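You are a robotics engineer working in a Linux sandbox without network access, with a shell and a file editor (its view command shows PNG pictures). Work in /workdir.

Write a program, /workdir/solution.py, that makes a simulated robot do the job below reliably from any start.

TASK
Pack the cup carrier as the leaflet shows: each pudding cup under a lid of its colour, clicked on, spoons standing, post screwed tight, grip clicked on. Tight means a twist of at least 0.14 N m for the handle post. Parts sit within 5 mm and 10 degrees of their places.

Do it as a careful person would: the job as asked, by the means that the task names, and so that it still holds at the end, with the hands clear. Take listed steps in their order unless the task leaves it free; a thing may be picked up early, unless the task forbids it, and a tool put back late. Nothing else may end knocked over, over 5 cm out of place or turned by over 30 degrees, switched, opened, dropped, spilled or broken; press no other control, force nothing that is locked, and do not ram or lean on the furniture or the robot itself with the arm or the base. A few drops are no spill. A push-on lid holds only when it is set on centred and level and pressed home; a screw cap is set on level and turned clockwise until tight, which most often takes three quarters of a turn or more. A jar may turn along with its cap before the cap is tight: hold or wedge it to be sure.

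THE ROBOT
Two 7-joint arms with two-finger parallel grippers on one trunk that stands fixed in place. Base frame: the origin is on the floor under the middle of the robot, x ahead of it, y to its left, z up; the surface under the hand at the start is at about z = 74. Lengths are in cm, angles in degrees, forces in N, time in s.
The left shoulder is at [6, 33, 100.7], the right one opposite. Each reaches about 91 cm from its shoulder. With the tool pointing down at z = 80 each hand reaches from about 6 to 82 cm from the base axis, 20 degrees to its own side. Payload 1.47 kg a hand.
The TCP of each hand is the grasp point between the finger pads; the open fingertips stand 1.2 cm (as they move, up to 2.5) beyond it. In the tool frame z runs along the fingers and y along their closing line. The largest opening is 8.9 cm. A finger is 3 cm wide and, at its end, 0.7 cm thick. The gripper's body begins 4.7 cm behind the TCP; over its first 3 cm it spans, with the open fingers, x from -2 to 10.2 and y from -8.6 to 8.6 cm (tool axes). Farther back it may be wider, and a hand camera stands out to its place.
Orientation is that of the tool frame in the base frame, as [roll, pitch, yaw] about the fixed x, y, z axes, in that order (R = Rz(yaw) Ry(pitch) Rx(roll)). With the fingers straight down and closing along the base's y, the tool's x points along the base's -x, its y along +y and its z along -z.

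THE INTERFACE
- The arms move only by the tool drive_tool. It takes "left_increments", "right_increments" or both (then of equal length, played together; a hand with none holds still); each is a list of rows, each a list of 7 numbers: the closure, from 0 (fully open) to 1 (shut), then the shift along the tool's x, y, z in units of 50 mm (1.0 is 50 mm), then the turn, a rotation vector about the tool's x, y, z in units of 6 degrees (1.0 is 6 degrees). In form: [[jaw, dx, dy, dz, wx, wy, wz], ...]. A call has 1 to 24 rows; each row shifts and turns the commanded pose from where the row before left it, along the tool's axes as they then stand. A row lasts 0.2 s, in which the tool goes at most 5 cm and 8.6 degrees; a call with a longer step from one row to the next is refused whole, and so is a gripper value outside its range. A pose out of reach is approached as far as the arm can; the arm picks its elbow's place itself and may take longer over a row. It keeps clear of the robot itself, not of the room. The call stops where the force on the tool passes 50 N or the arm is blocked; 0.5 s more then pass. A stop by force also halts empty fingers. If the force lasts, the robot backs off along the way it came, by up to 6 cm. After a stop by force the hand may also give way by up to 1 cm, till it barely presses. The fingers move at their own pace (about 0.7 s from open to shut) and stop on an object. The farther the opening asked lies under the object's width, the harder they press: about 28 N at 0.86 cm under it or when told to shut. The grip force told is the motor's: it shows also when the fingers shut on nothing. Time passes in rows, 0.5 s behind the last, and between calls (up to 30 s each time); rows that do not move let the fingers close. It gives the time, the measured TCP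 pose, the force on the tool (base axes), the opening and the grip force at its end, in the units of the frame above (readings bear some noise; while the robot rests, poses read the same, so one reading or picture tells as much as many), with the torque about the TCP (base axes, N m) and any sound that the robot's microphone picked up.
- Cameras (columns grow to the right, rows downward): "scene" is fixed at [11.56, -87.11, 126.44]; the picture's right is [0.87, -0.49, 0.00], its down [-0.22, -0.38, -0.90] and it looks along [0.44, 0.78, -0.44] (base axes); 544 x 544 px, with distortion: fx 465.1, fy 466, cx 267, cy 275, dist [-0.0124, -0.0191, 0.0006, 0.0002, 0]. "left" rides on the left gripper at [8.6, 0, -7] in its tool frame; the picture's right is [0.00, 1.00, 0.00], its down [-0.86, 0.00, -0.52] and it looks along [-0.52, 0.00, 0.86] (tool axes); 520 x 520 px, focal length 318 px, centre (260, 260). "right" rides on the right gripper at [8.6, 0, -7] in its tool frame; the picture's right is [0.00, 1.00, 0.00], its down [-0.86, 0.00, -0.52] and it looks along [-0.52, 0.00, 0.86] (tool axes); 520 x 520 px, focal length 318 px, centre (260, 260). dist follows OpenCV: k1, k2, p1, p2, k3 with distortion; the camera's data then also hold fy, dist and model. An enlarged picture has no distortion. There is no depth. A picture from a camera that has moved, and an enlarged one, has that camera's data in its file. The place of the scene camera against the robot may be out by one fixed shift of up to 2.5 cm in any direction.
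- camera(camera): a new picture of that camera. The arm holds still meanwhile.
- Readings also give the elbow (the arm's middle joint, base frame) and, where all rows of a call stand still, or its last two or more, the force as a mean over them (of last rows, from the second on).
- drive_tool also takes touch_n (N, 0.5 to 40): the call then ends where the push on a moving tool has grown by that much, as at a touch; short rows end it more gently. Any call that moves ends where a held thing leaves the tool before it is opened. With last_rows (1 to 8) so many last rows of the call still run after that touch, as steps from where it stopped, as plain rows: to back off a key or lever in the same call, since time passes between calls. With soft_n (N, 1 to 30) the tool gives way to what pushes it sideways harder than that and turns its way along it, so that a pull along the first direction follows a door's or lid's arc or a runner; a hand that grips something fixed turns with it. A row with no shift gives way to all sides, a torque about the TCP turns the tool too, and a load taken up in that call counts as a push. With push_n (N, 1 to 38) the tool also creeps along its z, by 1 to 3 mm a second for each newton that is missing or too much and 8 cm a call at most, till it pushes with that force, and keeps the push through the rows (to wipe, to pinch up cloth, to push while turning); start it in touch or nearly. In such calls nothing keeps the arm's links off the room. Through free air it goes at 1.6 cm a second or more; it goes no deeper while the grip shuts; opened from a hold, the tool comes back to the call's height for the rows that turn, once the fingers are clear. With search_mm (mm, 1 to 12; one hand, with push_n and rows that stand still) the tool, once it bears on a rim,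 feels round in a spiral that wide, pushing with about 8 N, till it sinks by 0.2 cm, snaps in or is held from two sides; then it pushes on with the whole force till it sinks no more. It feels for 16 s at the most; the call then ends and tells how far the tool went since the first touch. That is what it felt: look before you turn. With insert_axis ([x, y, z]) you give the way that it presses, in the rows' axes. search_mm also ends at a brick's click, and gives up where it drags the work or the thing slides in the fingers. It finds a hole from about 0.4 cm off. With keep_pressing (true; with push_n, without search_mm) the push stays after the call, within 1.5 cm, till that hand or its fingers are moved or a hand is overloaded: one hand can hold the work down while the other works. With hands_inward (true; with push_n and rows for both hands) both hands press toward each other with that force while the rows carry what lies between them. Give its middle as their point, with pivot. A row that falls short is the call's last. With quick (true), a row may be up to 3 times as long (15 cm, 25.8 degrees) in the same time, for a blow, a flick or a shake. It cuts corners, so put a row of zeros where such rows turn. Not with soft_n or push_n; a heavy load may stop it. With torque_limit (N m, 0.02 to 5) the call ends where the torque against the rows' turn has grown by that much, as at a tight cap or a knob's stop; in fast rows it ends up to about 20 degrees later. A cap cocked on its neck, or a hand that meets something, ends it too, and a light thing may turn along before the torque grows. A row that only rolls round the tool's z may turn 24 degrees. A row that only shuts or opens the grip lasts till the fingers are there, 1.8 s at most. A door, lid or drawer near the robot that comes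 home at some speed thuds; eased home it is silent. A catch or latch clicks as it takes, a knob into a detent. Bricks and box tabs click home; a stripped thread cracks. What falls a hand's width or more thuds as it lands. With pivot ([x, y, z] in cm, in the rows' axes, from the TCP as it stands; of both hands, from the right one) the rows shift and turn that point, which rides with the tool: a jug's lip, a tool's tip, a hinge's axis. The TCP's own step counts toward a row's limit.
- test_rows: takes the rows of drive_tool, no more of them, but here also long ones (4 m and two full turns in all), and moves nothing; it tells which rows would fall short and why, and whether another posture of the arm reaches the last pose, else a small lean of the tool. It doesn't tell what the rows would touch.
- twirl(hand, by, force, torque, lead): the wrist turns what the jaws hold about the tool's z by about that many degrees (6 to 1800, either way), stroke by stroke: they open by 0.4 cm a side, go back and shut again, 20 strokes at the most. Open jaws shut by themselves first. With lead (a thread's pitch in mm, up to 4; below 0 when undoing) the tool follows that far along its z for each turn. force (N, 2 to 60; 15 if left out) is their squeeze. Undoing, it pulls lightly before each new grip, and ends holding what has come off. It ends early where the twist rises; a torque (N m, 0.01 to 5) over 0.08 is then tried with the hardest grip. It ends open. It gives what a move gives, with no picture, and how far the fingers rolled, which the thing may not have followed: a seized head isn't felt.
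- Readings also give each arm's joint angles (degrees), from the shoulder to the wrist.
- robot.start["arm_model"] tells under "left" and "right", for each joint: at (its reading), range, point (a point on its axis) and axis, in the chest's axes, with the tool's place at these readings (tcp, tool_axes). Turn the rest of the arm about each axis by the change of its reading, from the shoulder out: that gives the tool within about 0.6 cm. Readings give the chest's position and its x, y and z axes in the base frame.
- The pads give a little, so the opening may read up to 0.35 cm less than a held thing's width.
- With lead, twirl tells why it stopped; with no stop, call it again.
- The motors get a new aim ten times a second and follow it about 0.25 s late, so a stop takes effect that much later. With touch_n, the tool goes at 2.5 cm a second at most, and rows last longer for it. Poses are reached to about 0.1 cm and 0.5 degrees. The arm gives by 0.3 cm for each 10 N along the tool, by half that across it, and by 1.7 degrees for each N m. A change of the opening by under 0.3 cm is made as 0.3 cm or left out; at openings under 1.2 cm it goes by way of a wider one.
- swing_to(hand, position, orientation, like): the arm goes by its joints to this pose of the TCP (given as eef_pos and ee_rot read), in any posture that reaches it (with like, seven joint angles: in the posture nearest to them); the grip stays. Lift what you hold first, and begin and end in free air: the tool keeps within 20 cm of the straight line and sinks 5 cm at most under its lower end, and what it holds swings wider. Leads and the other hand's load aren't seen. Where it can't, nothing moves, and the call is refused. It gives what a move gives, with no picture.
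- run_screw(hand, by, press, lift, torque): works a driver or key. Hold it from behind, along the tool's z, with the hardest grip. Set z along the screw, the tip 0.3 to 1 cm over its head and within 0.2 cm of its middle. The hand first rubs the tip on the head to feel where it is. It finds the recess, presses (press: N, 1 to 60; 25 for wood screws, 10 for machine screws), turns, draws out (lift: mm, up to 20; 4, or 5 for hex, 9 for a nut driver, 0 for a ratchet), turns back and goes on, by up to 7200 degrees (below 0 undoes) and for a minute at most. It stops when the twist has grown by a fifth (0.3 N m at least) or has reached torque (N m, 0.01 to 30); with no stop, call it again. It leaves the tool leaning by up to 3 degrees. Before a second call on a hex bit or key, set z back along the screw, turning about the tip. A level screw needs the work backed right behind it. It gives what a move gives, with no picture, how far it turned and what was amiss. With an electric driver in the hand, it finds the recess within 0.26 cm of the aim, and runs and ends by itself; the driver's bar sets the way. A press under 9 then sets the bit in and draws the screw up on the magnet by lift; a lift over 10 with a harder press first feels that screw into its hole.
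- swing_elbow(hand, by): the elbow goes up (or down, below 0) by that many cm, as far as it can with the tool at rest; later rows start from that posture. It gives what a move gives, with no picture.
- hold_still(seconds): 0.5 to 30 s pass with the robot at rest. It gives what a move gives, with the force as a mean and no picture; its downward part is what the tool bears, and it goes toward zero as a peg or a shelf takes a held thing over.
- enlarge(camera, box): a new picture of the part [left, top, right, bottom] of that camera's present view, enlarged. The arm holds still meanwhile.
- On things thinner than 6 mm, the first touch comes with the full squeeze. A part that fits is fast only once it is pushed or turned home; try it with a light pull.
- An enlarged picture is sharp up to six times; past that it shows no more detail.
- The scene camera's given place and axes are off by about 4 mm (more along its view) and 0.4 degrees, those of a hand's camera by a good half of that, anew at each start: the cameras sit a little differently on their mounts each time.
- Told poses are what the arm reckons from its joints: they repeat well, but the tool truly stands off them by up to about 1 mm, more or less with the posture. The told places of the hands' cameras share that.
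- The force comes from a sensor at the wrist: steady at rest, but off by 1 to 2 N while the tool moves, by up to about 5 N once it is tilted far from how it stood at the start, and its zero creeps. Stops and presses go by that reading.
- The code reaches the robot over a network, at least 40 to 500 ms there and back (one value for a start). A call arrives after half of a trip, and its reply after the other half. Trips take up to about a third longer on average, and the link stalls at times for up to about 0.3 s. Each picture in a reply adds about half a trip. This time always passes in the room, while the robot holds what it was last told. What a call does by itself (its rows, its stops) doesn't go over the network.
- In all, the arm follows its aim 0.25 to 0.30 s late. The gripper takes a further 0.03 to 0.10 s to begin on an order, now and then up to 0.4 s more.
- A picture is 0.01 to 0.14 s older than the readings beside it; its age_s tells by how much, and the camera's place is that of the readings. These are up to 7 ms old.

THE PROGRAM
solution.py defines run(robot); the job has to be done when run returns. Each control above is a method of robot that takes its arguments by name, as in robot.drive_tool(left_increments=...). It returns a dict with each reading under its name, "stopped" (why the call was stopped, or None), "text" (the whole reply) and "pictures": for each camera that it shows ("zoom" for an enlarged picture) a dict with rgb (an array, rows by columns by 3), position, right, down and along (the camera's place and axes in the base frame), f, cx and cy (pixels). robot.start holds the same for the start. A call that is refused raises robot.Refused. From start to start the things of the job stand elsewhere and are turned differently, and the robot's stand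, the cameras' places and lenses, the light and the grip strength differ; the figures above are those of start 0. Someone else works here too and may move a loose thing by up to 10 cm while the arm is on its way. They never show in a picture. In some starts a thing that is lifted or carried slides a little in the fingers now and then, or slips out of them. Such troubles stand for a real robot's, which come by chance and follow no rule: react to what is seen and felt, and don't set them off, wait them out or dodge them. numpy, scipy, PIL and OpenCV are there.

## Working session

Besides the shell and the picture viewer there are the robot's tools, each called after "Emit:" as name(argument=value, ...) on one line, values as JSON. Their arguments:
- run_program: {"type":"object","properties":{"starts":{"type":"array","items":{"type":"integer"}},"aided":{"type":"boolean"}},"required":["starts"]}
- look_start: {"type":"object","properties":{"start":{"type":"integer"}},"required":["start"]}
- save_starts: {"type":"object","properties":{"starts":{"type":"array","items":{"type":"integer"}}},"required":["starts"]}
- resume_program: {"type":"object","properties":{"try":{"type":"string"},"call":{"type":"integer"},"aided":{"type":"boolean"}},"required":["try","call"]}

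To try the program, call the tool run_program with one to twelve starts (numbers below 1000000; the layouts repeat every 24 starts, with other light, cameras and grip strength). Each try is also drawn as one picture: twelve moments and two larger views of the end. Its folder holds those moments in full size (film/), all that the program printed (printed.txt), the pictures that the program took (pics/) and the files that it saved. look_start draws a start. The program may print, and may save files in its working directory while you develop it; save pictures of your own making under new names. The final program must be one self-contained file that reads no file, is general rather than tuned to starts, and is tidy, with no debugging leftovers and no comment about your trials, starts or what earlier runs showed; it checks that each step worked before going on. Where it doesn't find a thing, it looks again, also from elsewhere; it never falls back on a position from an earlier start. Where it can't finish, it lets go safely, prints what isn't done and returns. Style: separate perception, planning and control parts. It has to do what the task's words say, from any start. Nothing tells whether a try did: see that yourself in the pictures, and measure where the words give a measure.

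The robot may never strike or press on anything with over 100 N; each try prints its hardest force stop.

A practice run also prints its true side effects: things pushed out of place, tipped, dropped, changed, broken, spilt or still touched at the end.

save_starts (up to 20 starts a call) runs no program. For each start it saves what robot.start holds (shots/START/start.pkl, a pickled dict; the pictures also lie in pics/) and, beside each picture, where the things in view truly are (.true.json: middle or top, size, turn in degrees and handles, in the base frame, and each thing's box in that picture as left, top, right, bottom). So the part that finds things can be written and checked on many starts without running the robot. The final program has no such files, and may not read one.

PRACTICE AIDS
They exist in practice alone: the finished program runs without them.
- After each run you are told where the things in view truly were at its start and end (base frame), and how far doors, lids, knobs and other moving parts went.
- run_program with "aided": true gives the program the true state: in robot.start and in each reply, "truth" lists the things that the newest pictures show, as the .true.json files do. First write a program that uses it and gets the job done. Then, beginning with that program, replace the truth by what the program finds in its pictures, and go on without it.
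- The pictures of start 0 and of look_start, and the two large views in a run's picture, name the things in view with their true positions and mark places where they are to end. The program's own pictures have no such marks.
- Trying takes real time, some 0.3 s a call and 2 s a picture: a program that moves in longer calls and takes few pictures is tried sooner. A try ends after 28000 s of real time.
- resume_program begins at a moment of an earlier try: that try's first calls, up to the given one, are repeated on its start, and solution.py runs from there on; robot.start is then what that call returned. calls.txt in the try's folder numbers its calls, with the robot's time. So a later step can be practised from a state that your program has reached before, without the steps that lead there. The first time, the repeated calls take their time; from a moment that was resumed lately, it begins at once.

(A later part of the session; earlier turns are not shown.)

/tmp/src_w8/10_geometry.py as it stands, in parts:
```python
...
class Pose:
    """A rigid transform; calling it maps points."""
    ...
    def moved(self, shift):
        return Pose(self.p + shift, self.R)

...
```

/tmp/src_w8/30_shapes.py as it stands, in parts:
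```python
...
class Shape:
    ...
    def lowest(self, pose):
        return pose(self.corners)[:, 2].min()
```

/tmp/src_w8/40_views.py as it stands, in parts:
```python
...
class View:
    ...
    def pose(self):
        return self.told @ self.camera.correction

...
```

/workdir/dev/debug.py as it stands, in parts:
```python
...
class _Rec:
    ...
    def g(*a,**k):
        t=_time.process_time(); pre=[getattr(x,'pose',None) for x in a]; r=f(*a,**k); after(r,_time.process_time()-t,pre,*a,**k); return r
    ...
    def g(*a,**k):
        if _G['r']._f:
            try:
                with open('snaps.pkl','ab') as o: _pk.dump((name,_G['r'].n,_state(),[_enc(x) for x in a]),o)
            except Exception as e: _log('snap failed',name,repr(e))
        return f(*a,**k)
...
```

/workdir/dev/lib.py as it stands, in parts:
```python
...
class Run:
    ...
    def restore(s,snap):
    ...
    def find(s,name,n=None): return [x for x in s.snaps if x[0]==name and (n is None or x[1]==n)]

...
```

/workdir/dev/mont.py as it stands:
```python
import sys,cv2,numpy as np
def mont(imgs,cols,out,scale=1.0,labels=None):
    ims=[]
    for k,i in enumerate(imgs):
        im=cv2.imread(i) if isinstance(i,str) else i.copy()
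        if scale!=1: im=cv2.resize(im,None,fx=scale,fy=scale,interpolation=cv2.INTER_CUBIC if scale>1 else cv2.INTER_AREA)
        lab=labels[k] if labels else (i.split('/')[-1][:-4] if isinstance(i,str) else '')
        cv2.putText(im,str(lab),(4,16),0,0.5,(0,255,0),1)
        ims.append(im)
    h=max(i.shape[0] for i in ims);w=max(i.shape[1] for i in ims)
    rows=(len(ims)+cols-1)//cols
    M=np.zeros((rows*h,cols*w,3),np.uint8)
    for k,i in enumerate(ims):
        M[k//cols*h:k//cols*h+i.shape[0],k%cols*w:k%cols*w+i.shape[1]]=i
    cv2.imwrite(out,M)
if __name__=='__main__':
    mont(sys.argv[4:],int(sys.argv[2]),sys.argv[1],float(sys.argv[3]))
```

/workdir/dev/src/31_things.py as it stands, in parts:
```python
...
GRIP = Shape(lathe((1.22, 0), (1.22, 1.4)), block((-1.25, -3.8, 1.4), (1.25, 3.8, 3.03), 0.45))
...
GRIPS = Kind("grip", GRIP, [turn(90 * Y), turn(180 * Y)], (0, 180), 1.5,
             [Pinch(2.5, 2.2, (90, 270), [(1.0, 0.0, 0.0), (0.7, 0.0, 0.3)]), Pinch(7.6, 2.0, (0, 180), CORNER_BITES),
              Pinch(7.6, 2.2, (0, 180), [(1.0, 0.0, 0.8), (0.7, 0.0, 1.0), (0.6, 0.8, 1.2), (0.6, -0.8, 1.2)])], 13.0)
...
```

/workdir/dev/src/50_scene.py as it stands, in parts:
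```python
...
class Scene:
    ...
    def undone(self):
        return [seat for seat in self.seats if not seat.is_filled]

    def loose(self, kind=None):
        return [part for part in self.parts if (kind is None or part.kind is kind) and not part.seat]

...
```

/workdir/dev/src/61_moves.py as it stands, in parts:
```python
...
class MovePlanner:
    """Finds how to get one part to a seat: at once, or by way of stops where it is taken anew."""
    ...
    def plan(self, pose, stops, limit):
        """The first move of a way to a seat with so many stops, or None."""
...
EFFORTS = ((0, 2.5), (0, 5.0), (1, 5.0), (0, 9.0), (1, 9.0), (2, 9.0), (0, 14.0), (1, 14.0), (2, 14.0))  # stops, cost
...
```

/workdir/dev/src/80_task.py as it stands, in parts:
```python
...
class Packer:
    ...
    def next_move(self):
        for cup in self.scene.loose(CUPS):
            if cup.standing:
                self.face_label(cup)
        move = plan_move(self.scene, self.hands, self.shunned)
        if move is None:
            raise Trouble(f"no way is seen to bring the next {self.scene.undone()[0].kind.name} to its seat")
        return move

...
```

Emit:
run_program(starts=[106,109,111,100,112,114,118,96,97,99,101,102], aided=true)

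```text
start 106: the program ran to its end; ended at 1330 s after 771 calls; force stops 0; side effects: none; picture: runs/029_start106/film.png
truly, at the start (base frame, cm): yellow pudding cup middle [68.0, 17.1, 78.1], turned 2.0 degrees; teal sundae spoon middle [75.0, 34.0, 81.1], turned -90.0 degrees; pink pudding cup middle [49.8, 4.7, 78.1], turned 117.0 degrees; teal sundae spoon middle [75.0, 29.7, 81.1], turned -90.0 degrees; brown pudding cup middle [51.4, 23.6, 78.1], turned 45.0 degrees; teal sundae spoon middle [75.0, 25.4, 81.1], turned -90.0 degrees; brown pudding cup middle [60.6, 25.4, 78.1], turned -11.0 degrees; teal sundae spoon middle [75.0, 21.1, 81.1], turned -90.0 degrees; yellow pudding cup middle [86.2, 34.8, 76.3], turned -100.0 degrees; teal sundae spoon middle [75.0, 16.8, 81.1], turned -90.0 degrees; pink pudding cup middle [57.3, 35.3, 78.1], turned -163.0 degrees; teal sundae spoon middle [75.0, 12.5, 81.1], turned -90.0 degrees; yellow cup lid middle [52.9, -31.1, 76.4], turned 103.0 degrees; pink cup lid middle [47.8, -11.4, 76.1], turned -112.0 degrees; brown cup lid middle [62.5, -23.3, 76.4], turned 8.0 degrees; brown cup lid middle [73.3, -44.0, 76.0], turned -109.0 degrees
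truly, at the end (base frame, cm): yellow pudding cup middle [61.4, 4.9, 78.9], turned -89.0 degrees; teal sundae spoon middle [66.0, 9.1, 81.9], turned -90.0 degrees; pink pudding cup middle [61.4, -3.0, 78.9], turned -93.0 degrees; teal sundae spoon middle [58.7, 1.0, 81.9], turned -90.0 degrees; brown pudding cup middle [70.4, 5.0, 78.9], turned -90.0 degrees; teal sundae spoon middle [73.3, 1.0, 81.9], turned -90.0 degrees; brown pudding cup middle [61.6, -11.1, 78.9], turned -90.0 degrees; teal sundae spoon middle [58.7, -7.0, 81.9], turned -90.0 degrees; yellow pudding cup middle [70.5, -3.1, 78.9], turned -90.0 degrees; teal sundae spoon middle [66.0, -15.2, 81.9], turned -91.0 degrees; pink pudding cup middle [70.6, -11.1, 78.9], turned -90.0 degrees; teal sundae spoon middle [73.3, -7.1, 81.9], turned -91.0 degrees; yellow cup lid middle [61.4, 4.9, 81.6], turned 104.0 degrees; pink cup lid middle [61.4, -3.0, 81.6], turned -72.0 degrees; brown cup lid middle [61.6, -11.1, 81.6], turned 8.0 degrees; brown cup lid middle [70.4, 5.0, 81.6], turned -7.0 degrees
The carrier is packed.

start 109: the program ran to its end; ended at 1836 s after 1162 calls; force stops 0; side effects: none; picture: runs/029_start109/film.png
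truly, at the start (base frame, cm): yellow pudding cup middle [80.7, 21.2, 76.2], turned -93.0 degrees; teal sundae spoon middle [70.0, 19.0, 81.1], turned -90.0 degrees; pink pudding cup middle [55.0, 25.9, 76.2], turned 1.0 degrees; teal sundae spoon middle [70.0, 14.7, 81.1], turned -90.0 degrees; brown pudding cup middle [46.4, 11.9, 78.1], turned -129.0 degrees; teal sundae spoon middle [70.0, 10.4, 81.1], turned -90.0 degrees; brown pudding cup middle [55.4, 9.6, 78.1], turned 107.0 degrees; teal sundae spoon middle [70.0, 6.1, 81.1], turned -90.0 degrees; yellow pudding cup middle [44.9, -11.5, 78.1], turned 28.0 degrees; teal sundae spoon middle [70.0, 1.8, 81.1], turned -90.0 degrees; pink pudding cup middle [65.4, 21.6, 78.1], turned 169.0 degrees; teal sundae spoon middle [70.0, -2.5, 81.1], turned -90.0 degrees; yellow cup lid middle [46.3, -21.2, 76.4], turned -108.0 degrees; pink cup lid middle [77.1, -45.9, 76.2], turned 179.0 degrees; brown cup lid middle [60.6, -54.6, 76.4], turned 105.0 degrees; brown cup lid middle [45.1, -51.9, 76.4], turned -96.0 degrees
truly, at the end (base frame, cm): yellow pudding cup middle [65.5, -18.0, 78.9], turned -92.0 degrees; teal sundae spoon middle [61.0, -5.8, 81.9], turned -90.0 degrees; pink pudding cup middle [65.6, -26.0, 78.9], turned -91.0 degrees; teal sundae spoon middle [53.8, -14.0, 81.9], turned -90.0 degrees; brown pudding cup middle [65.5, -10.0, 78.9], turned -91.0 degrees; teal sundae spoon middle [68.4, -14.1, 81.9], turned -90.0 degrees; brown pudding cup middle [56.5, -25.9, 78.9], turned -87.0 degrees; teal sundae spoon middle [53.7, -22.0, 81.9], turned -90.0 degrees; yellow pudding cup middle [56.6, -10.1, 78.9], turned -90.0 degrees; teal sundae spoon middle [61.0, -30.2, 81.9], turned -90.0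 degrees; pink pudding cup middle [56.5, -18.1, 78.9], turned -89.0 degrees; teal sundae spoon middle [68.4, -22.0, 81.9], turned -90.0 degrees; yellow cup lid middle [56.6, -10.1, 81.6], turned -106.0 degrees; pink cup lid middle [56.5, -18.1, 81.6], turned -122.0 degrees; brown cup lid middle [65.5, -10.0, 81.6], turned 120.0 degrees; brown cup lid middle [56.5, -25.9, 81.6], turned -96.0 degrees
Stopped: too much went wrong. Not done: grip at (0, 0).

start 111: the program ran to its end; ended at 1168 s after 597 calls; force stops 0; side effects: none; picture: runs/029_start111/film.png
truly, at the start (base frame, cm): yellow pudding cup middle [66.6, 15.7, 78.1], turned -3.0 degrees; teal sundae spoon middle [75.0, 34.0, 81.1], turned -90.0 degrees; pink pudding cup middle [49.2, -14.1, 78.1], turned 83.0 degrees; teal sundae spoon middle [75.0, 29.7, 81.1], turned -90.0 degrees; brown pudding cup middle [87.5, 27.3, 76.2], turned -55.0 degrees; teal sundae spoon middle [75.0, 25.4, 81.1], turned -90.0 degrees; brown pudding cup middle [69.0, 28.3, 78.1], turned -153.0 degrees; teal sundae spoon middle [75.0, 21.1, 81.1], turned -90.0 degrees; yellow pudding cup middle [52.7, 23.8, 78.1], turned 132.0 degrees; teal sundae spoon middle [75.0, 16.8, 81.1], turned -90.0 degrees; pink pudding cup middle [49.5, 5.2, 78.1], turned 80.0 degrees; teal sundae spoon middle [75.0, 12.5, 81.1], turned -90.0 degrees; yellow cup lid middle [66.2, -21.8, 76.4], turned -6.0 degrees; pink cup lid middle [53.5, -31.9, 76.4], turned -32.0 degrees; brown cup lid middle [68.6, -39.3, 76.4], turned -135.0 degrees; brown cup lid middle [55.3, -40.7, 76.4], turned 0.0 degrees
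truly, at the end (base frame, cm): yellow pudding cup middle [61.6, 4.9, 78.9], turned -90.0 degrees; teal sundae spoon middle [66.1, 9.3, 81.9], turned -90.0 degrees; pink pudding cup middle [61.5, -3.1, 78.9], turned -89.0 degrees; teal sundae spoon middle [58.8, 0.9, 81.9], turned -89.0 degrees; brown pudding cup middle [61.5, -11.0, 78.9], turned -89.0 degrees; teal sundae spoon middle [73.3, 1.0, 81.9], turned -90.0 degrees; brown pudding cup middle [70.6, 5.1, 78.9], turned -87.0 degrees; teal sundae spoon middle [58.7, -6.6, 82.0], turned -90.0 degrees; yellow pudding cup middle [70.6, -3.0, 78.9], turned -93.0 degrees; teal sundae spoon middle [66.1, -15.2, 81.9], turned -90.0 degrees; pink pudding cup middle [70.6, -10.9, 78.9], turned -90.0 degrees; teal sundae spoon middle [73.3, -7.0, 81.9], turned -90.0 degrees; yellow cup lid middle [70.6, -3.0, 81.6], turned 24.0 degrees; pink cup lid middle [70.6, -10.9, 81.6], turned -32.0 degrees; brown cup lid middle [70.6, 5.1, 81.6], turned -46.0 degrees; brown cup lid middle [61.5, -11.0, 81.6], turned 30.0 degrees
The carrier is packed.

start 100: the program ran to its end; ended at 1330 s after 702 calls; force stops 0; side effects: none; picture: runs/029_start100/film.png
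truly, at the start (base frame, cm): yellow pudding cup middle [64.9, 14.1, 78.1], turned 179.0 degrees; teal sundae spoon middle [70.0, 24.0, 81.1], turned -90.0 degrees; pink pudding cup middle [44.4, -2.6, 78.1], turned 102.0 degrees; teal sundae spoon middle [70.0, 19.7, 81.1], turned -90.0 degrees; brown pudding cup middle [44.2, 23.1, 78.1], turned 55.0 degrees; teal sundae spoon middle [70.0, 15.4, 81.1], turned -90.0 degrees; brown pudding cup middle [65.6, 26.9, 78.1], turned -85.0 degrees; teal sundae spoon middle [70.0, 11.1, 81.1], turned -90.0 degrees; yellow pudding cup middle [75.4, 26.2, 78.1], turned 137.0 degrees; teal sundae spoon middle [70.0, 6.8, 81.1], turned -90.0 degrees; pink pudding cup middle [46.3, -14.0, 78.1], turned -135.0 degrees; teal sundae spoon middle [70.0, 2.5, 81.1], turned -90.0 degrees; yellow cup lid middle [73.7, -39.7, 76.4], turned 141.0 degrees; pink cup lid middle [47.1, -43.2, 76.4], turned 162.0 degrees; brown cup lid middle [60.9, -43.7, 76.4], turned 178.0 degrees; yellow cup lid middle [57.7, -51.8, 76.4], turned 135.0 degrees
truly, at the end (base frame, cm): yellow pudding cup middle [56.6, -5.0, 78.9], turned -90.0 degrees; teal sundae spoon middle [61.0, -0.9, 81.9], turned -90.0 degrees; pink pudding cup middle [65.4, -21.1, 78.9], turned -90.0 degrees; teal sundae spoon middle [53.8, -9.1, 81.9], turned -90.0 degrees; brown pudding cup middle [56.4, -21.1, 78.9], turned -90.0 degrees; teal sundae spoon middle [68.4, -9.0, 81.9], turned -90.0 degrees; brown pudding cup middle [65.6, -5.1, 78.9], turned -91.0 degrees; teal sundae spoon middle [53.7, -17.0, 81.9], turned -90.0 degrees; yellow pudding cup middle [65.5, -13.1, 78.9], turned -92.0 degrees; teal sundae spoon middle [60.9, -25.3, 81.9], turned -90.0 degrees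; pink pudding cup middle [56.6, -13.1, 78.9], turned -91.0 degrees; teal sundae spoon middle [68.4, -17.1, 81.9], turned -90.0 degrees; yellow cup lid middle [56.6, -5.0, 81.6], turned 21.0 degrees; pink cup lid middle [65.4, -21.1, 81.6], turned -168.0 degrees; brown cup lid middle [65.6, -5.1, 81.6], turned -137.0 degrees; brown cup lid middle [56.4, -21.1, 81.6], turned -129.0 degrees
The carrier is packed.

start 112: the program ran to its end; ended at 1253 s after 837 calls; force stops 0; side effects: none; picture: runs/029_start112/film.png
truly, at the start (base frame, cm): yellow pudding cup middle [58.2, 9.7, 78.1], turned 14.0 degrees; teal sundae spoon middle [70.0, 24.0, 81.1], turned -90.0 degrees; pink pudding cup middle [44.0, 21.6, 78.1], turned -31.0 degrees; teal sundae spoon middle [70.0, 19.7, 81.1], turned -90.0 degrees; brown pudding cup middle [81.5, 19.8, 76.2], turned -93.0 degrees; teal sundae spoon middle [70.0, 15.4, 81.1], turned -90.0 degrees; brown pudding cup middle [59.1, 17.3, 78.1], turned 19.0 degrees; teal sundae spoon middle [70.0, 11.1, 81.1], turned -90.0 degrees; yellow pudding cup middle [52.6, 26.6, 78.1], turned 67.0 degrees; teal sundae spoon middle [70.0, 6.8, 81.1], turned -90.0 degrees; pink pudding cup middle [49.0, 12.8, 78.1], turned 147.0 degrees; teal sundae spoon middle [70.0, 2.5, 81.1], turned -90.0 degrees; yellow cup lid middle [42.9, -32.5, 76.2], turned -114.0 degrees; pink cup lid middle [75.8, -49.0, 76.4], turned -5.0 degrees; brown cup lid middle [60.1, -51.3, 76.4], turned 154.0 degrees; brown cup lid middle [50.1, -42.3, 76.4], turned 113.0 degrees
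truly, at the end (base frame, cm): yellow pudding cup middle [56.5, -5.1, 78.9], turned -89.0 degrees; teal sundae spoon middle [61.0, -0.9, 81.9], turned -90.0 degrees; pink pudding cup middle [56.5, -13.1, 78.9], turned -91.0 degrees; teal sundae spoon middle [53.8, -9.1, 81.9], turned -90.0 degrees; brown pudding cup middle [56.5, -21.1, 78.9], turned -93.0 degrees; teal sundae spoon middle [68.4, -9.0, 81.9], turned -90.0 degrees; brown pudding cup middle [65.5, -5.0, 78.9], turned -88.0 degrees; teal sundae spoon middle [53.8, -17.1, 81.9], turned -90.0 degrees; yellow pudding cup middle [65.5, -13.0, 78.9], turned -89.0 degrees; teal sundae spoon middle [61.3, -25.2, 82.0], turned -90.0 degrees; pink pudding cup middle [65.5, -21.1, 78.9], turned -89.0 degrees; teal sundae spoon middle [68.4, -17.1, 81.9], turned -90.0 degrees; yellow cup lid middle [56.5, -5.1, 81.6], turned 4.0 degrees; pink cup lid middle [56.5, -13.1, 81.6], turned 24.0 degrees; brown cup lid middle [56.5, -21.1, 81.6], turned 30.0 degrees; brown cup lid middle [65.5, -5.0, 81.6], turned 144.0 degrees
The carrier is packed.

start 114: the program ran to its end; ended at 1056 s after 655 calls; force stops 0; side effects: none; picture: runs/029_start114/film.png
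truly, at the start (base frame, cm): yellow pudding cup middle [49.0, 14.0, 78.1], turned -90.0 degrees; teal sundae spoon middle [70.0, 24.0, 81.1], turned -90.0 degrees; pink pudding cup middle [58.5, 5.5, 78.1], turned -90.0 degrees; teal sundae spoon middle [70.0, 19.7, 81.1], turned -90.0 degrees; brown pudding cup middle [46.0, 23.4, 78.1], turned -36.0 degrees; teal sundae spoon middle [70.0, 15.4, 81.1], turned -90.0 degrees; brown pudding cup middle [63.5, 14.2, 78.1], turned 65.0 degrees; teal sundae spoon middle [70.0, 11.1, 81.1], turned -90.0 degrees; yellow pudding cup middle [57.9, 26.7, 78.1], turned -57.0 degrees; teal sundae spoon middle [70.0, 6.8, 81.1], turned -90.0 degrees; pink pudding cup middle [47.1, -2.2, 78.1], turned 120.0 degrees; teal sundae spoon middle [70.0, 2.5, 81.1], turned -90.0 degrees; yellow cup lid middle [46.3, -49.6, 76.4], turned -169.0 degrees; pink cup lid middle [47.0, -18.7, 76.4], turned 151.0 degrees; brown cup lid middle [59.7, -51.0, 76.4], turned -33.0 degrees; brown cup lid middle [52.1, -41.5, 76.4], turned -76.0 degrees
truly, at the end (base frame, cm): yellow pudding cup middle [56.6, -5.0, 78.9], turned -91.0 degrees; teal sundae spoon middle [61.1, -0.8, 81.9], turned -90.0 degrees; pink pudding cup middle [56.6, -13.0, 78.9], turned -85.0 degrees; teal sundae spoon middle [53.7, -9.0, 81.9], turned -90.0 degrees; brown pudding cup middle [56.6, -21.0, 78.9], turned -92.0 degrees; teal sundae spoon middle [68.3, -8.9, 81.9], turned -90.0 degrees; brown pudding cup middle [65.5, -5.1, 78.9], turned -93.0 degrees; teal sundae spoon middle [53.7, -17.0, 81.9], turned -90.0 degrees; yellow pudding cup middle [65.6, -13.0, 78.9], turned -87.0 degrees; teal sundae spoon middle [61.0, -25.1, 81.9], turned -90.0 degrees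; pink pudding cup middle [65.7, -21.0, 78.9], turned -90.0 degrees; teal sundae spoon middle [68.4, -16.9, 81.9], turned -90.0 degrees; yellow cup lid middle [65.6, -13.0, 81.6], turned -108.0 degrees; pink cup lid middle [56.6, -13.0, 81.6], turned 166.0 degrees; brown cup lid middle [65.5, -5.1, 81.6], turned -3.0 degrees; brown cup lid middle [56.6, -21.0, 81.6], turned -76.0 degrees
The carrier is packed.

start 118: the program ran to its end; ended at 1083 s after 625 calls; force stops 0; side effects: none; picture: runs/029_start118/film.png
truly, at the start (base frame, cm): yellow pudding cup middle [44.8, -9.2, 78.1], turned -81.0 degrees; teal sundae spoon middle [70.0, 19.0, 81.1], turned -90.0 degrees; pink pudding cup middle [60.7, 0.9, 78.1], turned -124.0 degrees; teal sundae spoon middle [70.0, 14.7, 81.1], turned -90.0 degrees; brown pudding cup middle [63.8, 19.1, 78.1], turned 40.0 degrees; teal sundae spoon middle [70.0, 10.4, 81.1], turned -90.0 degrees; brown pudding cup middle [46.9, -18.0, 78.1], turned 64.0 degrees; teal sundae spoon middle [70.0, 6.1, 81.1], turned -90.0 degrees; yellow pudding cup middle [47.0, 10.1, 78.1], turned 121.0 degrees; teal sundae spoon middle [70.0, 1.8, 81.1], turned -90.0 degrees; pink pudding cup middle [49.0, 0.5, 78.1], turned -90.0 degrees; teal sundae spoon middle [70.0, -2.5, 81.1], turned -90.0 degrees; yellow cup lid middle [58.5, -36.5, 76.4], turned -90.0 degrees; pink cup lid middle [49.0, -45.2, 76.4], turned -90.0 degrees; brown cup lid middle [74.6, -55.0, 76.4], turned -115.0 degrees; brown cup lid middle [45.1, -56.3, 76.3], turned 15.0 degrees
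truly, at the end (base frame, cm): yellow pudding cup middle [56.6, -10.0, 78.9], turned -91.0 degrees; teal sundae spoon middle [61.0, -5.8, 81.9], turned -90.0 degrees; pink pudding cup middle [56.4, -18.1, 78.9], turned -91.0 degrees; teal sundae spoon middle [53.7, -14.1, 81.9], turned -90.0 degrees; brown pudding cup middle [56.5, -26.1, 78.9], turned -90.0 degrees; teal sundae spoon middle [68.3, -14.1, 81.9], turned -90.0 degrees; brown pudding cup middle [65.6, -10.0, 78.9], turned -88.0 degrees; teal sundae spoon middle [53.6, -22.1, 81.9], turned -89.0 degrees; yellow pudding cup middle [65.4, -18.0, 78.9], turned -87.0 degrees; teal sundae spoon middle [61.0, -30.3, 81.9], turned -90.0 degrees; pink pudding cup middle [65.6, -26.0, 78.9], turned -91.0 degrees; teal sundae spoon middle [68.2, -22.0, 81.9], turned -90.0 degrees; yellow cup lid middle [65.4, -18.0, 81.6], turned -89.0 degrees; pink cup lid middle [65.6, -26.0, 81.6], turned -60.0 degrees; brown cup lid middle [65.6, -10.0, 81.6], turned -130.0 degrees; brown cup lid middle [56.5, -26.1, 81.6], turned 111.0 degrees
The carrier is packed.

start 96: the program ran to its end; ended at 1008 s after 631 calls; force stops 0; side effects: none; picture: runs/029_start96/film.png
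truly, at the start (base frame, cm): yellow pudding cup middle [49.9, 9.4, 78.1], turned -87.0 degrees; teal sundae spoon middle [70.0, 29.0, 81.1], turned -90.0 degrees; pink pudding cup middle [60.7, 13.2, 78.1], turned -120.0 degrees; teal sundae spoon middle [70.0, 24.7, 81.1], turned -90.0 degrees; brown pudding cup middle [44.0, 18.1, 78.1], turned -85.0 degrees; teal sundae spoon middle [70.0, 20.4, 81.1], turned -90.0 degrees; brown pudding cup middle [74.9, 30.6, 78.1], turned 15.0 degrees; teal sundae spoon middle [70.0, 16.1, 81.1], turned -90.0 degrees; yellow pudding cup middle [58.9, 24.3, 78.1], turned 56.0 degrees; teal sundae spoon middle [70.0, 11.8, 81.1], turned -90.0 degrees; pink pudding cup middle [45.0, -4.3, 78.1], turned 88.0 degrees; teal sundae spoon middle [70.0, 7.5, 81.1], turned -90.0 degrees; yellow cup lid middle [58.5, -26.5, 76.4], turned -90.0 degrees; pink cup lid middle [44.4, -35.7, 76.4], turned -67.0 degrees; brown cup lid middle [76.3, -42.4, 76.4], turned 27.0 degrees; brown cup lid middle [56.6, -48.6, 76.1], turned -178.0 degrees
truly, at the end (base frame, cm): yellow pudding cup middle [55.7, -0.6, 78.9], turned -87.0 degrees; teal sundae spoon middle [60.1, 3.6, 81.9], turned -90.0 degrees; pink pudding cup middle [55.6, -8.7, 78.9], turned -91.0 degrees; teal sundae spoon middle [52.8, -4.6, 81.9], turned -90.0 degrees; brown pudding cup middle [64.7, -0.6, 78.9], turned -90.0 degrees; teal sundae spoon middle [67.5, -4.6, 81.9], turned -89.0 degrees; brown pudding cup middle [55.6, -16.7, 78.9], turned -87.0 degrees; teal sundae spoon middle [52.9, -12.6, 81.9], turned -90.0 degrees; yellow pudding cup middle [64.7, -8.7, 78.9], turned -90.0 degrees; teal sundae spoon middle [60.1, -20.8, 81.9], turned -89.0 degrees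; pink pudding cup middle [64.6, -16.5, 78.9], turned -89.0 degrees; teal sundae spoon middle [67.1, -12.8, 82.0], turned -90.0 degrees; yellow cup lid middle [64.7, -8.7, 81.6], turned -90.0 degrees; pink cup lid middle [64.6, -16.5, 81.6], turned -36.0 degrees; brown cup lid middle [64.7, -0.6, 81.6], turned 56.0 degrees; brown cup lid middle [55.6, -16.7, 81.6], turned -42.0 degrees
The carrier is packed.

start 97: the program ran to its end; ended at 1185 s after 642 calls; force stops 0; side effects: none; picture: runs/029_start97/film.png
truly, at the start (base frame, cm): yellow pudding cup middle [57.3, 23.6, 78.1], turned -84.0 degrees; teal sundae spoon middle [75.0, 34.0, 81.1], turned -90.0 degrees; pink pudding cup middle [56.1, 16.0, 78.1], turned 122.0 degrees; teal sundae spoon middle [75.0, 29.7, 81.1], turned -90.0 degrees; brown pudding cup middle [55.5, 34.8, 78.1], turned 168.0 degrees; teal sundae spoon middle [75.0, 25.4, 81.1], turned -90.0 degrees; brown pudding cup middle [86.3, 31.8, 76.2], turned 82.0 degrees; teal sundae spoon middle [75.0, 21.1, 81.1], turned -90.0 degrees; yellow pudding cup middle [68.0, 33.1, 78.1], turned 135.0 degrees; teal sundae spoon middle [75.0, 16.8, 81.1], turned -90.0 degrees; pink pudding cup middle [50.0, 7.8, 78.1], turned 72.0 degrees; teal sundae spoon middle [75.0, 12.5, 81.1], turned -90.0 degrees; yellow cup lid middle [63.5, -21.5, 76.4], turned -90.0 degrees; pink cup lid middle [54.0, -30.2, 76.4], turned -90.0 degrees; brown cup lid middle [63.5, -38.9, 76.4], turned -90.0 degrees; brown cup lid middle [55.4, -23.1, 76.4], turned 95.0 degrees
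truly, at the end (base frame, cm): yellow pudding cup middle [61.4, 5.0, 78.9], turned -88.0 degrees; teal sundae spoon middle [66.1, 9.3, 81.9], turned -90.0 degrees; pink pudding cup middle [70.6, -11.0, 78.9], turned -89.0 degrees; teal sundae spoon middle [58.8, 1.0, 81.9], turned -90.0 degrees; brown pudding cup middle [70.6, 5.1, 78.9], turned -92.0 degrees; teal sundae spoon middle [73.3, 1.1, 81.9], turned -90.0 degrees; brown pudding cup middle [61.6, -11.0, 78.9], turned -90.0 degrees; teal sundae spoon middle [58.7, -7.0, 81.9], turned -89.0 degrees; yellow pudding cup middle [70.6, -3.0, 78.9], turned -92.0 degrees; teal sundae spoon middle [66.0, -15.2, 81.9], turned -90.0 degrees; pink pudding cup middle [61.6, -2.9, 78.9], turned -92.0 degrees; yellow cup lid middle [70.6, -3.0, 81.6], turned -149.0 degrees; pink cup lid middle [70.6, -11.0, 81.6], turned -90.0 degrees; brown cup lid middle [61.6, -11.0, 81.6], turned -89.0 degrees; brown cup lid middle [70.6, 5.1, 81.6], turned -145.0 degrees; yellow cup lid middle [61.4, 5.0, 81.6], turned -140.0 degrees
The carrier is packed.

start 99: the program ran to its end; ended at 1157 s after 737 calls; force stops 0; side effects: none; picture: runs/029_start99/film.png
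truly, at the start (base frame, cm): yellow pudding cup middle [54.0, 19.0, 78.1], turned -90.0 degrees; teal sundae spoon middle [75.0, 29.0, 81.1], turned -90.0 degrees; pink pudding cup middle [62.0, 10.3, 78.1], turned -114.0 degrees; teal sundae spoon middle [75.0, 24.7, 81.1], turned -90.0 degrees; brown pudding cup middle [51.9, 36.6, 76.2], turned 12.0 degrees; teal sundae spoon middle [75.0, 20.4, 81.1], turned -90.0 degrees; brown pudding cup middle [85.2, 21.7, 76.2], turned -91.0 degrees; teal sundae spoon middle [75.0, 16.1, 81.1], turned -90.0 degrees; yellow pudding cup middle [65.1, 23.0, 78.1], turned -145.0 degrees; teal sundae spoon middle [75.0, 11.8, 81.1], turned -90.0 degrees; pink pudding cup middle [52.5, 5.3, 78.1], turned -119.0 degrees; teal sundae spoon middle [75.0, 7.5, 81.1], turned -90.0 degrees; yellow cup lid middle [49.3, -3.7, 76.4], turned -92.0 degrees; pink cup lid middle [65.2, -45.6, 76.4], turned 154.0 degrees; brown cup lid middle [53.0, -43.9, 76.4], turned 125.0 degrees; brown cup lid middle [82.2, -44.6, 76.1], turned -24.0 degrees
truly, at the end (base frame, cm): yellow pudding cup middle [61.7, -0.2, 78.9], turned -89.0 degrees; teal sundae spoon middle [66.9, -20.0, 82.0], turned -88.0 degrees; pink pudding cup middle [61.9, -8.3, 78.9], turned -88.0 degrees; teal sundae spoon middle [66.0, 4.2, 81.9], turned -88.0 degrees; brown pudding cup middle [61.9, -16.3, 78.9], turned -87.0 degrees; teal sundae spoon middle [59.2, -4.0, 82.0], turned -89.0 degrees; brown pudding cup middle [70.7, 0.0, 78.9], turned -89.0 degrees; teal sundae spoon middle [73.5, -3.9, 81.9], turned -89.0 degrees; yellow pudding cup middle [70.9, -8.0, 78.9], turned -86.0 degrees; teal sundae spoon middle [59.5, -12.2, 82.0], turned -88.0 degrees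; pink pudding cup middle [71.0, -15.9, 78.9], turned -88.0 degrees; teal sundae spoon middle [73.7, -11.9, 81.9], turned -88.0 degrees; yellow cup lid middle [70.9, -8.0, 81.6], turned -165.0 degrees; pink cup lid middle [61.9, -8.3, 81.6], turned -155.0 degrees; brown cup lid middle [61.9, -16.3, 81.6], turned 142.0 degrees; brown cup lid middle [70.7, 0.0, 81.6], turned -97.0 degrees
The carrier is packed.

start 101: the program ran to its end; ended at 984 s after 640 calls; force stops 0; side effects: none; picture: runs/029_start101/film.png
truly, at the start (base frame, cm): yellow pudding cup middle [80.9, 34.0, 76.3], turned 88.0 degrees; teal sundae spoon middle [70.0, 39.0, 81.1], turned -90.0 degrees; pink pudding cup middle [64.5, 21.3, 78.1], turned -13.0 degrees; teal sundae spoon middle [70.0, 34.7, 81.1], turned -90.0 degrees; brown pudding cup middle [46.2, 39.9, 78.1], turned 85.0 degrees; teal sundae spoon middle [70.0, 30.4, 81.1], turned -90.0 degrees; brown pudding cup middle [54.0, 29.2, 78.1], turned -36.0 degrees; teal sundae spoon middle [70.0, 26.1, 81.1], turned -90.0 degrees; yellow pudding cup middle [56.6, 37.8, 78.1], turned -53.0 degrees; teal sundae spoon middle [70.0, 21.8, 81.1], turned -90.0 degrees; pink pudding cup middle [65.2, 29.6, 78.1], turned 94.0 degrees; teal sundae spoon middle [70.0, 17.5, 81.1], turned -90.0 degrees; yellow cup lid middle [64.0, -23.4, 76.4], turned -168.0 degrees; pink cup lid middle [44.3, -37.1, 76.1], turned 174.0 degrees; brown cup lid middle [74.1, -33.8, 76.4], turned 163.0 degrees; brown cup lid middle [48.9, -17.2, 76.4], turned 121.0 degrees
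truly, at the end (base frame, cm): yellow pudding cup middle [56.5, 10.1, 78.9], turned -94.0 degrees; teal sundae spoon middle [61.0, 14.2, 81.9], turned -90.0 degrees; pink pudding cup middle [65.6, -6.0, 78.9], turned -89.0 degrees; teal sundae spoon middle [53.7, 5.7, 82.0], turned -89.0 degrees; brown pudding cup middle [56.5, -6.1, 78.9], turned -92.0 degrees; teal sundae spoon middle [68.4, 6.0, 81.9], turned -90.0 degrees; brown pudding cup middle [65.6, 9.9, 78.9], turned -92.0 degrees; teal sundae spoon middle [53.7, -2.0, 81.9], turned -90.0 degrees; yellow pudding cup middle [65.4, 2.0, 78.9], turned -87.0 degrees; teal sundae spoon middle [61.0, -10.2, 81.9], turned -90.0 degrees; pink pudding cup middle [56.4, 1.9, 78.9], turned -89.0 degrees; teal sundae spoon middle [68.7, -2.0, 82.0], turned -90.0 degrees; yellow cup lid middle [65.4, 2.0, 81.6], turned -167.0 degrees; pink cup lid middle [56.4, 1.9, 81.6], turned -94.0 degrees; brown cup lid middle [56.5, -6.1, 81.6], turned 177.0 degrees; brown cup lid middle [65.6, 9.9, 81.6], turned 121.0 degrees
The carrier is packed.

start 102: the program ran to its end; ended at 1125 s after 665 calls; force stops 0; side effects: none; picture: runs/029_start102/film.png
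truly, at the start (base frame, cm): yellow pudding cup middle [64.3, 31.1, 78.1], turned -156.0 degrees; teal sundae spoon middle [75.0, 29.0, 81.1], turned -90.0 degrees; pink pudding cup middle [49.6, 2.2, 78.1], turned 64.0 degrees; teal sundae spoon middle [75.0, 24.7, 81.1], turned -90.0 degrees; brown pudding cup middle [53.1, 22.4, 78.1], turned -174.0 degrees; teal sundae spoon middle [75.0, 20.4, 81.1], turned -90.0 degrees; brown pudding cup middle [66.3, 17.2, 78.1], turned 105.0 degrees; teal sundae spoon middle [75.0, 16.1, 81.1], turned -90.0 degrees; yellow pudding cup middle [87.3, 24.2, 76.3], turned 101.0 degrees; teal sundae spoon middle [75.0, 11.8, 81.1], turned -90.0 degrees; pink pudding cup middle [57.2, 13.5, 78.1], turned 38.0 degrees; teal sundae spoon middle [75.0, 7.5, 81.1], turned -90.0 degrees; yellow cup lid middle [50.8, -17.0, 76.4], turned 62.0 degrees; pink cup lid middle [57.5, -34.9, 76.4], turned -35.0 degrees; brown cup lid middle [62.0, -44.1, 76.4], turned -164.0 degrees; brown cup lid middle [51.2, -25.8, 76.4], turned -105.0 degrees
truly, at the end (base frame, cm): yellow pudding cup middle [61.5, 0.0, 78.9], turned -88.0 degrees; teal sundae spoon middle [66.1, -20.2, 81.9], turned -89.0 degrees; pink pudding cup middle [61.5, -8.0, 78.9], turned -86.0 degrees; teal sundae spoon middle [66.4, 4.1, 82.0], turned -90.0 degrees; brown pudding cup middle [61.5, -16.0, 78.9], turned -88.0 degrees; teal sundae spoon middle [58.7, -4.1, 81.9], turned -90.0 degrees; brown pudding cup middle [70.6, -0.1, 78.9], turned -89.0 degrees; teal sundae spoon middle [73.3, -4.0, 81.9], turned -90.0 degrees; yellow pudding cup middle [70.6, -8.0, 78.9], turned -88.0 degrees; teal sundae spoon middle [58.7, -12.1, 81.9], turned -89.0 degrees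; pink pudding cup middle [70.6, -16.0, 78.9], turned -93.0 degrees; teal sundae spoon middle [73.3, -12.0, 81.9], turned -90.0 degrees; yellow cup lid middle [70.6, -8.0, 81.6], turned 107.0 degrees; pink cup lid middle [70.6, -16.0, 81.6], turned -35.0 degrees; brown cup lid middle [61.5, -16.0, 81.6], turned -163.0 degrees; brown cup lid middle [70.6, -0.1, 81.6], turned -179.0 degrees
The carrier is packed.
```

```bash
cd /workdir; for d in runs/029_start*; do echo "== $d"; grep -E "PRINT|CRASH|DROP" $d/log.txt | cut -c1-150 | head -14; done; grep -n "PLAN grip" runs/029_start109/log.txt | head -3
```

```text
== runs/029_start100
 201 PRINT Looking again: the yellow cup is not where it was.
 698 PRINT The carrier is packed.
== runs/029_start101
 638 PRINT The carrier is packed.
== runs/029_start102
 663 PRINT The carrier is packed.
== runs/029_start106
 413 PRINT Looking again: there is no way there for the left hand.
 769 PRINT The carrier is packed.
== runs/029_start109
 205 PRINT Looking again: the pink cup is not where it was.
 760 PRINT Looking again: no way is seen to bring the next grip to its seat.
 802 PRINT Looking again: no way is seen to bring the next grip to its seat.
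 842 PRINT Looking again: no way is seen to bring the next grip to its seat.
 882 PRINT Looking again: no way is seen to bring the next grip to its seat.
 922 PRINT Looking again: no way is seen to bring the next grip to its seat.
 960 PRINT Looking again: no way is seen to bring the next grip to its seat.
1002 PRINT Looking again: no way is seen to bring the next grip to its seat.
1040 PRINT Looking again: no way is seen to bring the next grip to its seat.
1080 PRINT Looking again: no way is seen to bring the next grip to its seat.
1120 PRINT Looking again: no way is seen to bring the next grip to its seat.
1160 PRINT Looking again: no way is seen to bring the next grip to its seat.
1160 PRINT Stopped: too much went wrong. Not done: grip at (0, 0).
== runs/029_start111
 595 PRINT The carrier is packed.
== runs/029_start112
 267 PRINT Looking again: the yellow cup slipped from the fingers.
 332 PRINT Looking again: the yellow cup slipped from the fingers.
 629 PRINT Looking again: the spoon did not stay where it was put.
 835 PRINT The carrier is packed.
== runs/029_start114
 158 PRINT Looking again: the yellow cup is not where it was.
 653 PRINT The carrier is packed.
== runs/029_start118
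 623 PRINT The carrier is packed.
== runs/029_start96
 143 PRINT Looking again: the pink cup is not where it was.
 629 PRINT The carrier is packed.
== runs/029_start97
 640 PRINT The carrier is packed.
== runs/029_start99
 735 PRINT The carrier is packed.
238: 668 PLAN grip[ 80.6 -52.   75.3] t87 y17 s0.75 LYING right w7.6/8.9 c1.6 h14 l-15 -> stop [59.  3. 77.] t90 h74 l-12 1s clock 1215
244: 687 PLAN grip[59.7  4.6 76.7] t90 y78 s0.76 LYING right w7.6/8.9 c1.1 h75 l0 -> stop [59.  3. 77.] t90 h75 l0 1s clock 1245
250: 705 PLAN grip[59.7  4.7 76.7] t90 y78 s0.91 LYING right w7.6/8.9 c1.1 h75 l0 -> stop [59.  3. 77.] t90 h75 l0 1s clock 1267
```

```bash
cd /workdir; for d in runs/029_start*; do echo "$d $(stat -c %y $d/log.txt | cut -c12-19) $(stat -c %y $d/film.png | cut -c12-19) $(tail -1 $d/log.txt)"; done; sed -n 236,275p runs/029_start109/log.txt | cut -c1-190; grep -h "PLAN grip" runs/029_start{106,100,112,114,118}/log.txt | cut -c1-150
```

```text
runs/029_start100 04:42:43 00:00:00  702 END clock 1329.6 real 1714 cpu 66
runs/029_start101 04:38:17 00:00:00  640 END clock 984.0 real 1447 cpu 56
runs/029_start102 04:40:26 00:00:00  665 END clock 1124.8 real 1590 cpu 65
runs/029_start106 04:45:24 00:00:00  771 END clock 1329.6 real 1857 cpu 78
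runs/029_start109 04:49:46 00:00:00 1162 END clock 1835.4 real 2119 cpu 84
runs/029_start111 04:41:50 00:00:00  597 END clock 1168.3 real 1659 cpu 59
runs/029_start112 04:42:44 00:00:00  837 END clock 1252.7 real 1695 cpu 77
runs/029_start114 04:38:43 00:00:00  655 END clock 1055.8 real 1454 cpu 50
runs/029_start118 04:38:53 00:00:00  625 END clock 1082.8 real 1496 cpu 51
runs/029_start96 04:37:44 00:00:00  631 END clock 1007.6 real 1428 cpu 51
runs/029_start97 04:41:41 00:00:00  642 END clock 1185.2 real 1651 cpu 67
runs/029_start99 04:41:17 00:00:00  737 END clock 1156.8 real 1642 cpu 70
 665     ! fingers rolled: 700.0 | stopped: the twist at the wrist rose to the torque asked for
 666     ! fingers rolled: 1.0 | stopped: the twist at the wrist rose to the torque asked for
 668 PLAN grip[ 80.6 -52.   75.3] t87 y17 s0.75 LYING right w7.6/8.9 c1.6 h14 l-15 -> stop [59.  3. 77.] t90 h74 l-12 1s clock 1215
 671   track grip[ 80.7 -52.   75.3] t87 y15 s0.45 LYING moved [0.05 0.06 0.  ]  
 673   feel short 0.05 lateral [0.02 0.03] F [1.3 1.1 0.1]
 679   load shift [-0.22 -0.08  0.21] rot [-0.  -4.7  0.1] s0.97 n132 
 684   feel short 0.43 lateral [-0.01 -0.04] F [ 0.8 -0.2  0.3]
 687   track grip[59.7  4.6 76.7] t90 y78 s0.76 LYING moved [ 0.14 -0.01 -0.  ]  
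 687 PLAN grip[59.7  4.6 76.7] t90 y78 s0.76 LYING right w7.6/8.9 c1.1 h75 l0 -> stop [59.  3. 77.] t90 h75 l0 1s clock 1245
 690   track grip[59.7  4.5 76.7] t90 y77 s0.86 LYING moved [-0.05 -0.12 -0.  ]  
 692   feel short 0.02 lateral [-0.02  0.05] F [1.  0.5 0.4]
 697   load shift [-0.02  0.02  0.06] rot [-0.2 -3.9  0.5] s0.96 n122 
 702   feel short 0.40 lateral [ 0.02 -0.03] F [0.9 0.7 0.6]
 705   track grip[59.7  4.7 76.7] t90 y78 s0.91 LYING moved [ 0.06  0.05 -0.  ]  
 705 PLAN grip[59.7  4.7 76.7] t90 y78 s0.91 LYING right w7.6/8.9 c1.1 h75 l0 -> stop [59.  3. 77.] t90 h75 l0 1s clock 1267
 708   track grip[59.6  4.6 76.7] t90 y77 s0.87 LYING moved [-0.03 -0.04 -0.  ]  
 710   feel short -0.02 lateral [ 0.02 -0.04] F [1.  0.6 0.3]
 715   load shift [ 0.02  0.05 -0.  ] rot [-0.1 -0.1  0.3] s0.88 n119 
 719   feel short 0.41 lateral [0.08 0.06] F [0.9 0.5 0.6]
 722   track grip[59.6  4.7 76.7] t90 y78 s0.80 LYING moved [-0.04  0.02 -0.  ]  
 722 PLAN grip[59.6  4.7 76.7] t90 y78 s0.80 LYING right w7.6/8.9 c1.1 h75 l0 -> stop [59.  3. 77.] t90 h75 l-0 1s clock 1286
 725   track grip[59.6  4.8 76.7] t90 y78 s0.79 LYING moved [ 0.02  0.02 -0.  ]  
 727   feel short 0.02 lateral [ 0.01 -0.09] F [0.9 0.3 0.4]
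 732   load shift [0.03 0.04 0.13] rot [-0.1 -5.   0.4] s0.98 n123 
 738   feel short 0.34 lateral [-0.01  0.02] F [0.6 0.2 0.5]
 741   track grip[59.6  4.8 76.6] t90 y78 s0.94 LYING moved [ 0.    0.08 -0.  ]  
 741 PLAN grip[59.6  4.8 76.6] t90 y78 s0.94 LYING right w7.6/8.9 c1.1 h76 l-0 -> stop [59.  3. 77.] t90 h76 l-0 0s clock 1308
 744   track grip[59.6  4.7 76.6] t90 y78 s0.87 LYING moved [ 0.   -0.04 -0.  ]  
 746   feel short -0.01 lateral [0.01 0.03] F [0.9 0.6 0.4]
 751   load shift [-0.07  0.   -0.  ] rot [-0.1 -0.   0.4] s0.84 n120 
 757   feel short 0.32 lateral [0.05 0.07] F [1.1 0.4 0.5]
 760   track grip[59.6  4.8 76.6] t90 y77 s0.91 LYING moved [-0.02  0.04 -0.  ]  
 760 PLAN none 0s
 760 PRINT Looking again: no way is seen to bring the next grip to its seat.
 782   untwist left -> 1
 790   untwist left -> 1
 802   carrier [ 61.04 -18.06  75.45] y-0.1 s0.69 n1333
 802 SURVEY [0, 0, 6, 1, 1] seated 13 1s grip[59.6  4.8 76.6] t90 y77 s0.91 LYING
 802 PLAN none 0s
 802 PRINT Looking again: no way is seen to bring the next grip to its seat.
 694 PLAN grip[ 84.9 -30.5  75.3] t88 y18 s0.74 LYING right w7.6/8.9 c1.6 h15 l-20 -> stop [56. 19. 77.] t90 h45 l-18 1s clock 1190
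 714 PLAN grip[57.2 19.8 76.8] t90 y48 s0.70 LYING left w7.6/8.9 c1.3 h-133 l-54 -> stop [66. 18. 76.] t0 h90 l36 0s clock 1217
 737 PLAN grip[66.4 18.4 77.1] t0 y-91 s0.60 left w2.5/4.2 c0.0 h-1 l6 -> grip at (0, 0) h90 l6 0s clock 1256
 627 PLAN grip[ 65.3 -55.7  75.3] t91 y-102 s0.69 LYING right w7.6/8.9 c0.8 h-102 l1 -> stop [58.  8. 77.] t90 h48 l-0 1s clock 1192
 647 PLAN grip[59.6  9.6 76.9] t90 y47 s0.73 LYING left w7.6/8.9 c1.2 h-133 l-54 -> stop [61.  8. 76.] t0 h90 l36 0s clock 1224
 668 PLAN grip[61.3  8.2 77.1] t0 y-90 s0.83 right w2.5/4.2 c0.0 h-0 l0 -> grip at (0, 0) h90 l0 0s clock 1262
 809 PLAN grip[ 77.9 -39.2  75.7] t7 y93 s0.70 LYING right w2.5/4.2 c0.0 h3 l-5 -> grip at (0, 0) h90 l-12 0s clock 1210
 584 PLAN grip[ 80.2 -50.6  75.3] t88 y21 s0.78 LYING right w7.6/8.9 c1.0 h20 l-20 -> stop [52.  8. 77.] t90 h80 l-18 1s clock 943
 604 PLAN grip[52.1  9.6 76.8] t90 y80 s0.68 LYING left w7.6/8.9 c1.2 h-100 l-54 -> stop [52.  8. 76.] t0 h-150 l36 0s clock 970
 625 PLAN grip[52.3  8.2 77.1] t0 y29 s0.71 right w2.5/4.2 c0.0 h119 l0 -> grip at (0, 0) h90 l0 0s clock 1000
 547 PLAN grip[ 69.2 -61.5  75.3] t89 y-54 s0.61 LYING right w7.6/8.9 c1.2 h-55 l-1 -> stop [51.  4. 77.] t90 h35 l-0 1s clock 952
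 567 PLAN grip[52.2  4.7 76.8] t90 y36 s0.87 LYING left w7.6/8.9 c1.2 h-144 l-54 -> stop [54.  3. 76.] t0 h-120 l36 0s clock 980
 588 PLAN grip[53.8  3.3 77.1] t0 y60 s0.78 right w2.5/4.2 c0.0 h150 l0 -> grip at (0, 0) h90 l0 0s clock 1012
```

```bash
cd /workdir/dev; timeout 120 python3 - <<'P'
from lib import *
R=Run('029_start109')
sc,hands,sh=R.restore(R.find('plan_move',687)[0]); g=sc.loose(GRIPS)[0]; g.stops=1
seats=sc.undone(); pl=MovePlanner(sc,hands,g,[],seats)
print('actual',g.pose.p,g.pose.R.round(2).tolist(),sc.board_level,GRIP.lowest(g.pose))
for st,lim in EFFORTS:
    m=pl.plan(g.pose,st,lim); print(st,lim,m and (m.hand.side,m.goal.pose.p.round(1),round(m.goal.pose.tilt),round(m.goal.pose.yaw),round(GRIP.lowest(m.goal.pose),2)))
m=pl.plan(g.pose,2,9.0); q=m.goal.pose; print('stop',q.p,q.R.round(2).tolist())
for name,p in (('stop',q),('stop pos, actual R',Pose(q.p,g.pose.R)),('actual pos, stop R',Pose(g.pose.p,q.R)),('actual+.1z',g.pose.moved(.1*Z)),('actual+.2z',g.pose.moved(.2*Z))):
    print(name,[bool(MovePlanner(sc,hands,g,[],seats).plan(p,1,l)) for l in (7,8,9,14,25)])
P
sed -n 1,148p src/60_space.py | grep -n "def room" -A22
```

```text
actual [59.3   3.15 76.69] [[-0.05, -0.96, 0.26], [0.01, 0.26, 0.97], [-1.0, 0.05, -0.0]] 75.55413601346903 75.27530263875083
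0 2.5 None
0 5.0 None
1 5.0 None
0 9.0 None
1 9.0 None
2 9.0 ('right', array([59.2,  3.2, 77. ]), 90, 78, np.float64(75.55))
0 14.0 None
1 14.0 None
2 14.0 ('right', array([59.2,  3.2, 77. ]), 90, 78, np.float64(75.55))
stop [59.2   3.2  76.96] [[-0.04, -0.96, 0.26], [0.01, 0.26, 0.97], [-1.0, 0.05, -0.0]]
stop [False, True, True, True, True]
stop pos, actual R [False, True, True, True, True]
actual pos, stop R [False, False, False, False, False]
actual+.1z [False, True, True, True, True]
actual+.2z [False, True, True, True, True]
46:    def room(self, tool, opening, load=None):
47-        """The gap between the hand, with its load, and the nearest thing."""
48-        groups, corners = padded_hand(round(opening, 1))
49-        if self.headroom(tool(corners)) < 0.05:
50-            return -1.0
51-        room = self.gap(tool(load.points)) if load else self.FAR
52-        local = (self.points - tool.p) @ tool.R
53-        for low, high in groups:
54-            near = within(local, low.min(0) - self.FAR, high.max(0) + self.FAR)
55-            if len(near):
56-                room = min(room, box_distance(near, low, high).min())
57-        return room
58-
59-    def clears(self, tool, load):
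60-        """Whether a load would stay off everything even if it had slid down in the fingers."""
61-        return load is None or all(self.gap(tool(load.points) - drop * Z) > 0.4 for drop in (1.1, 2.2))
62-
63-    def hides(self, eye, point, spare):
64-        """Whether something stands on a line of sight, leaving aside its last stretch."""
65-        line = np.linspace(point + spare * unit(eye - point), eye, 30)
66-        return self.gap(line) < 0.8
67-
68-
```

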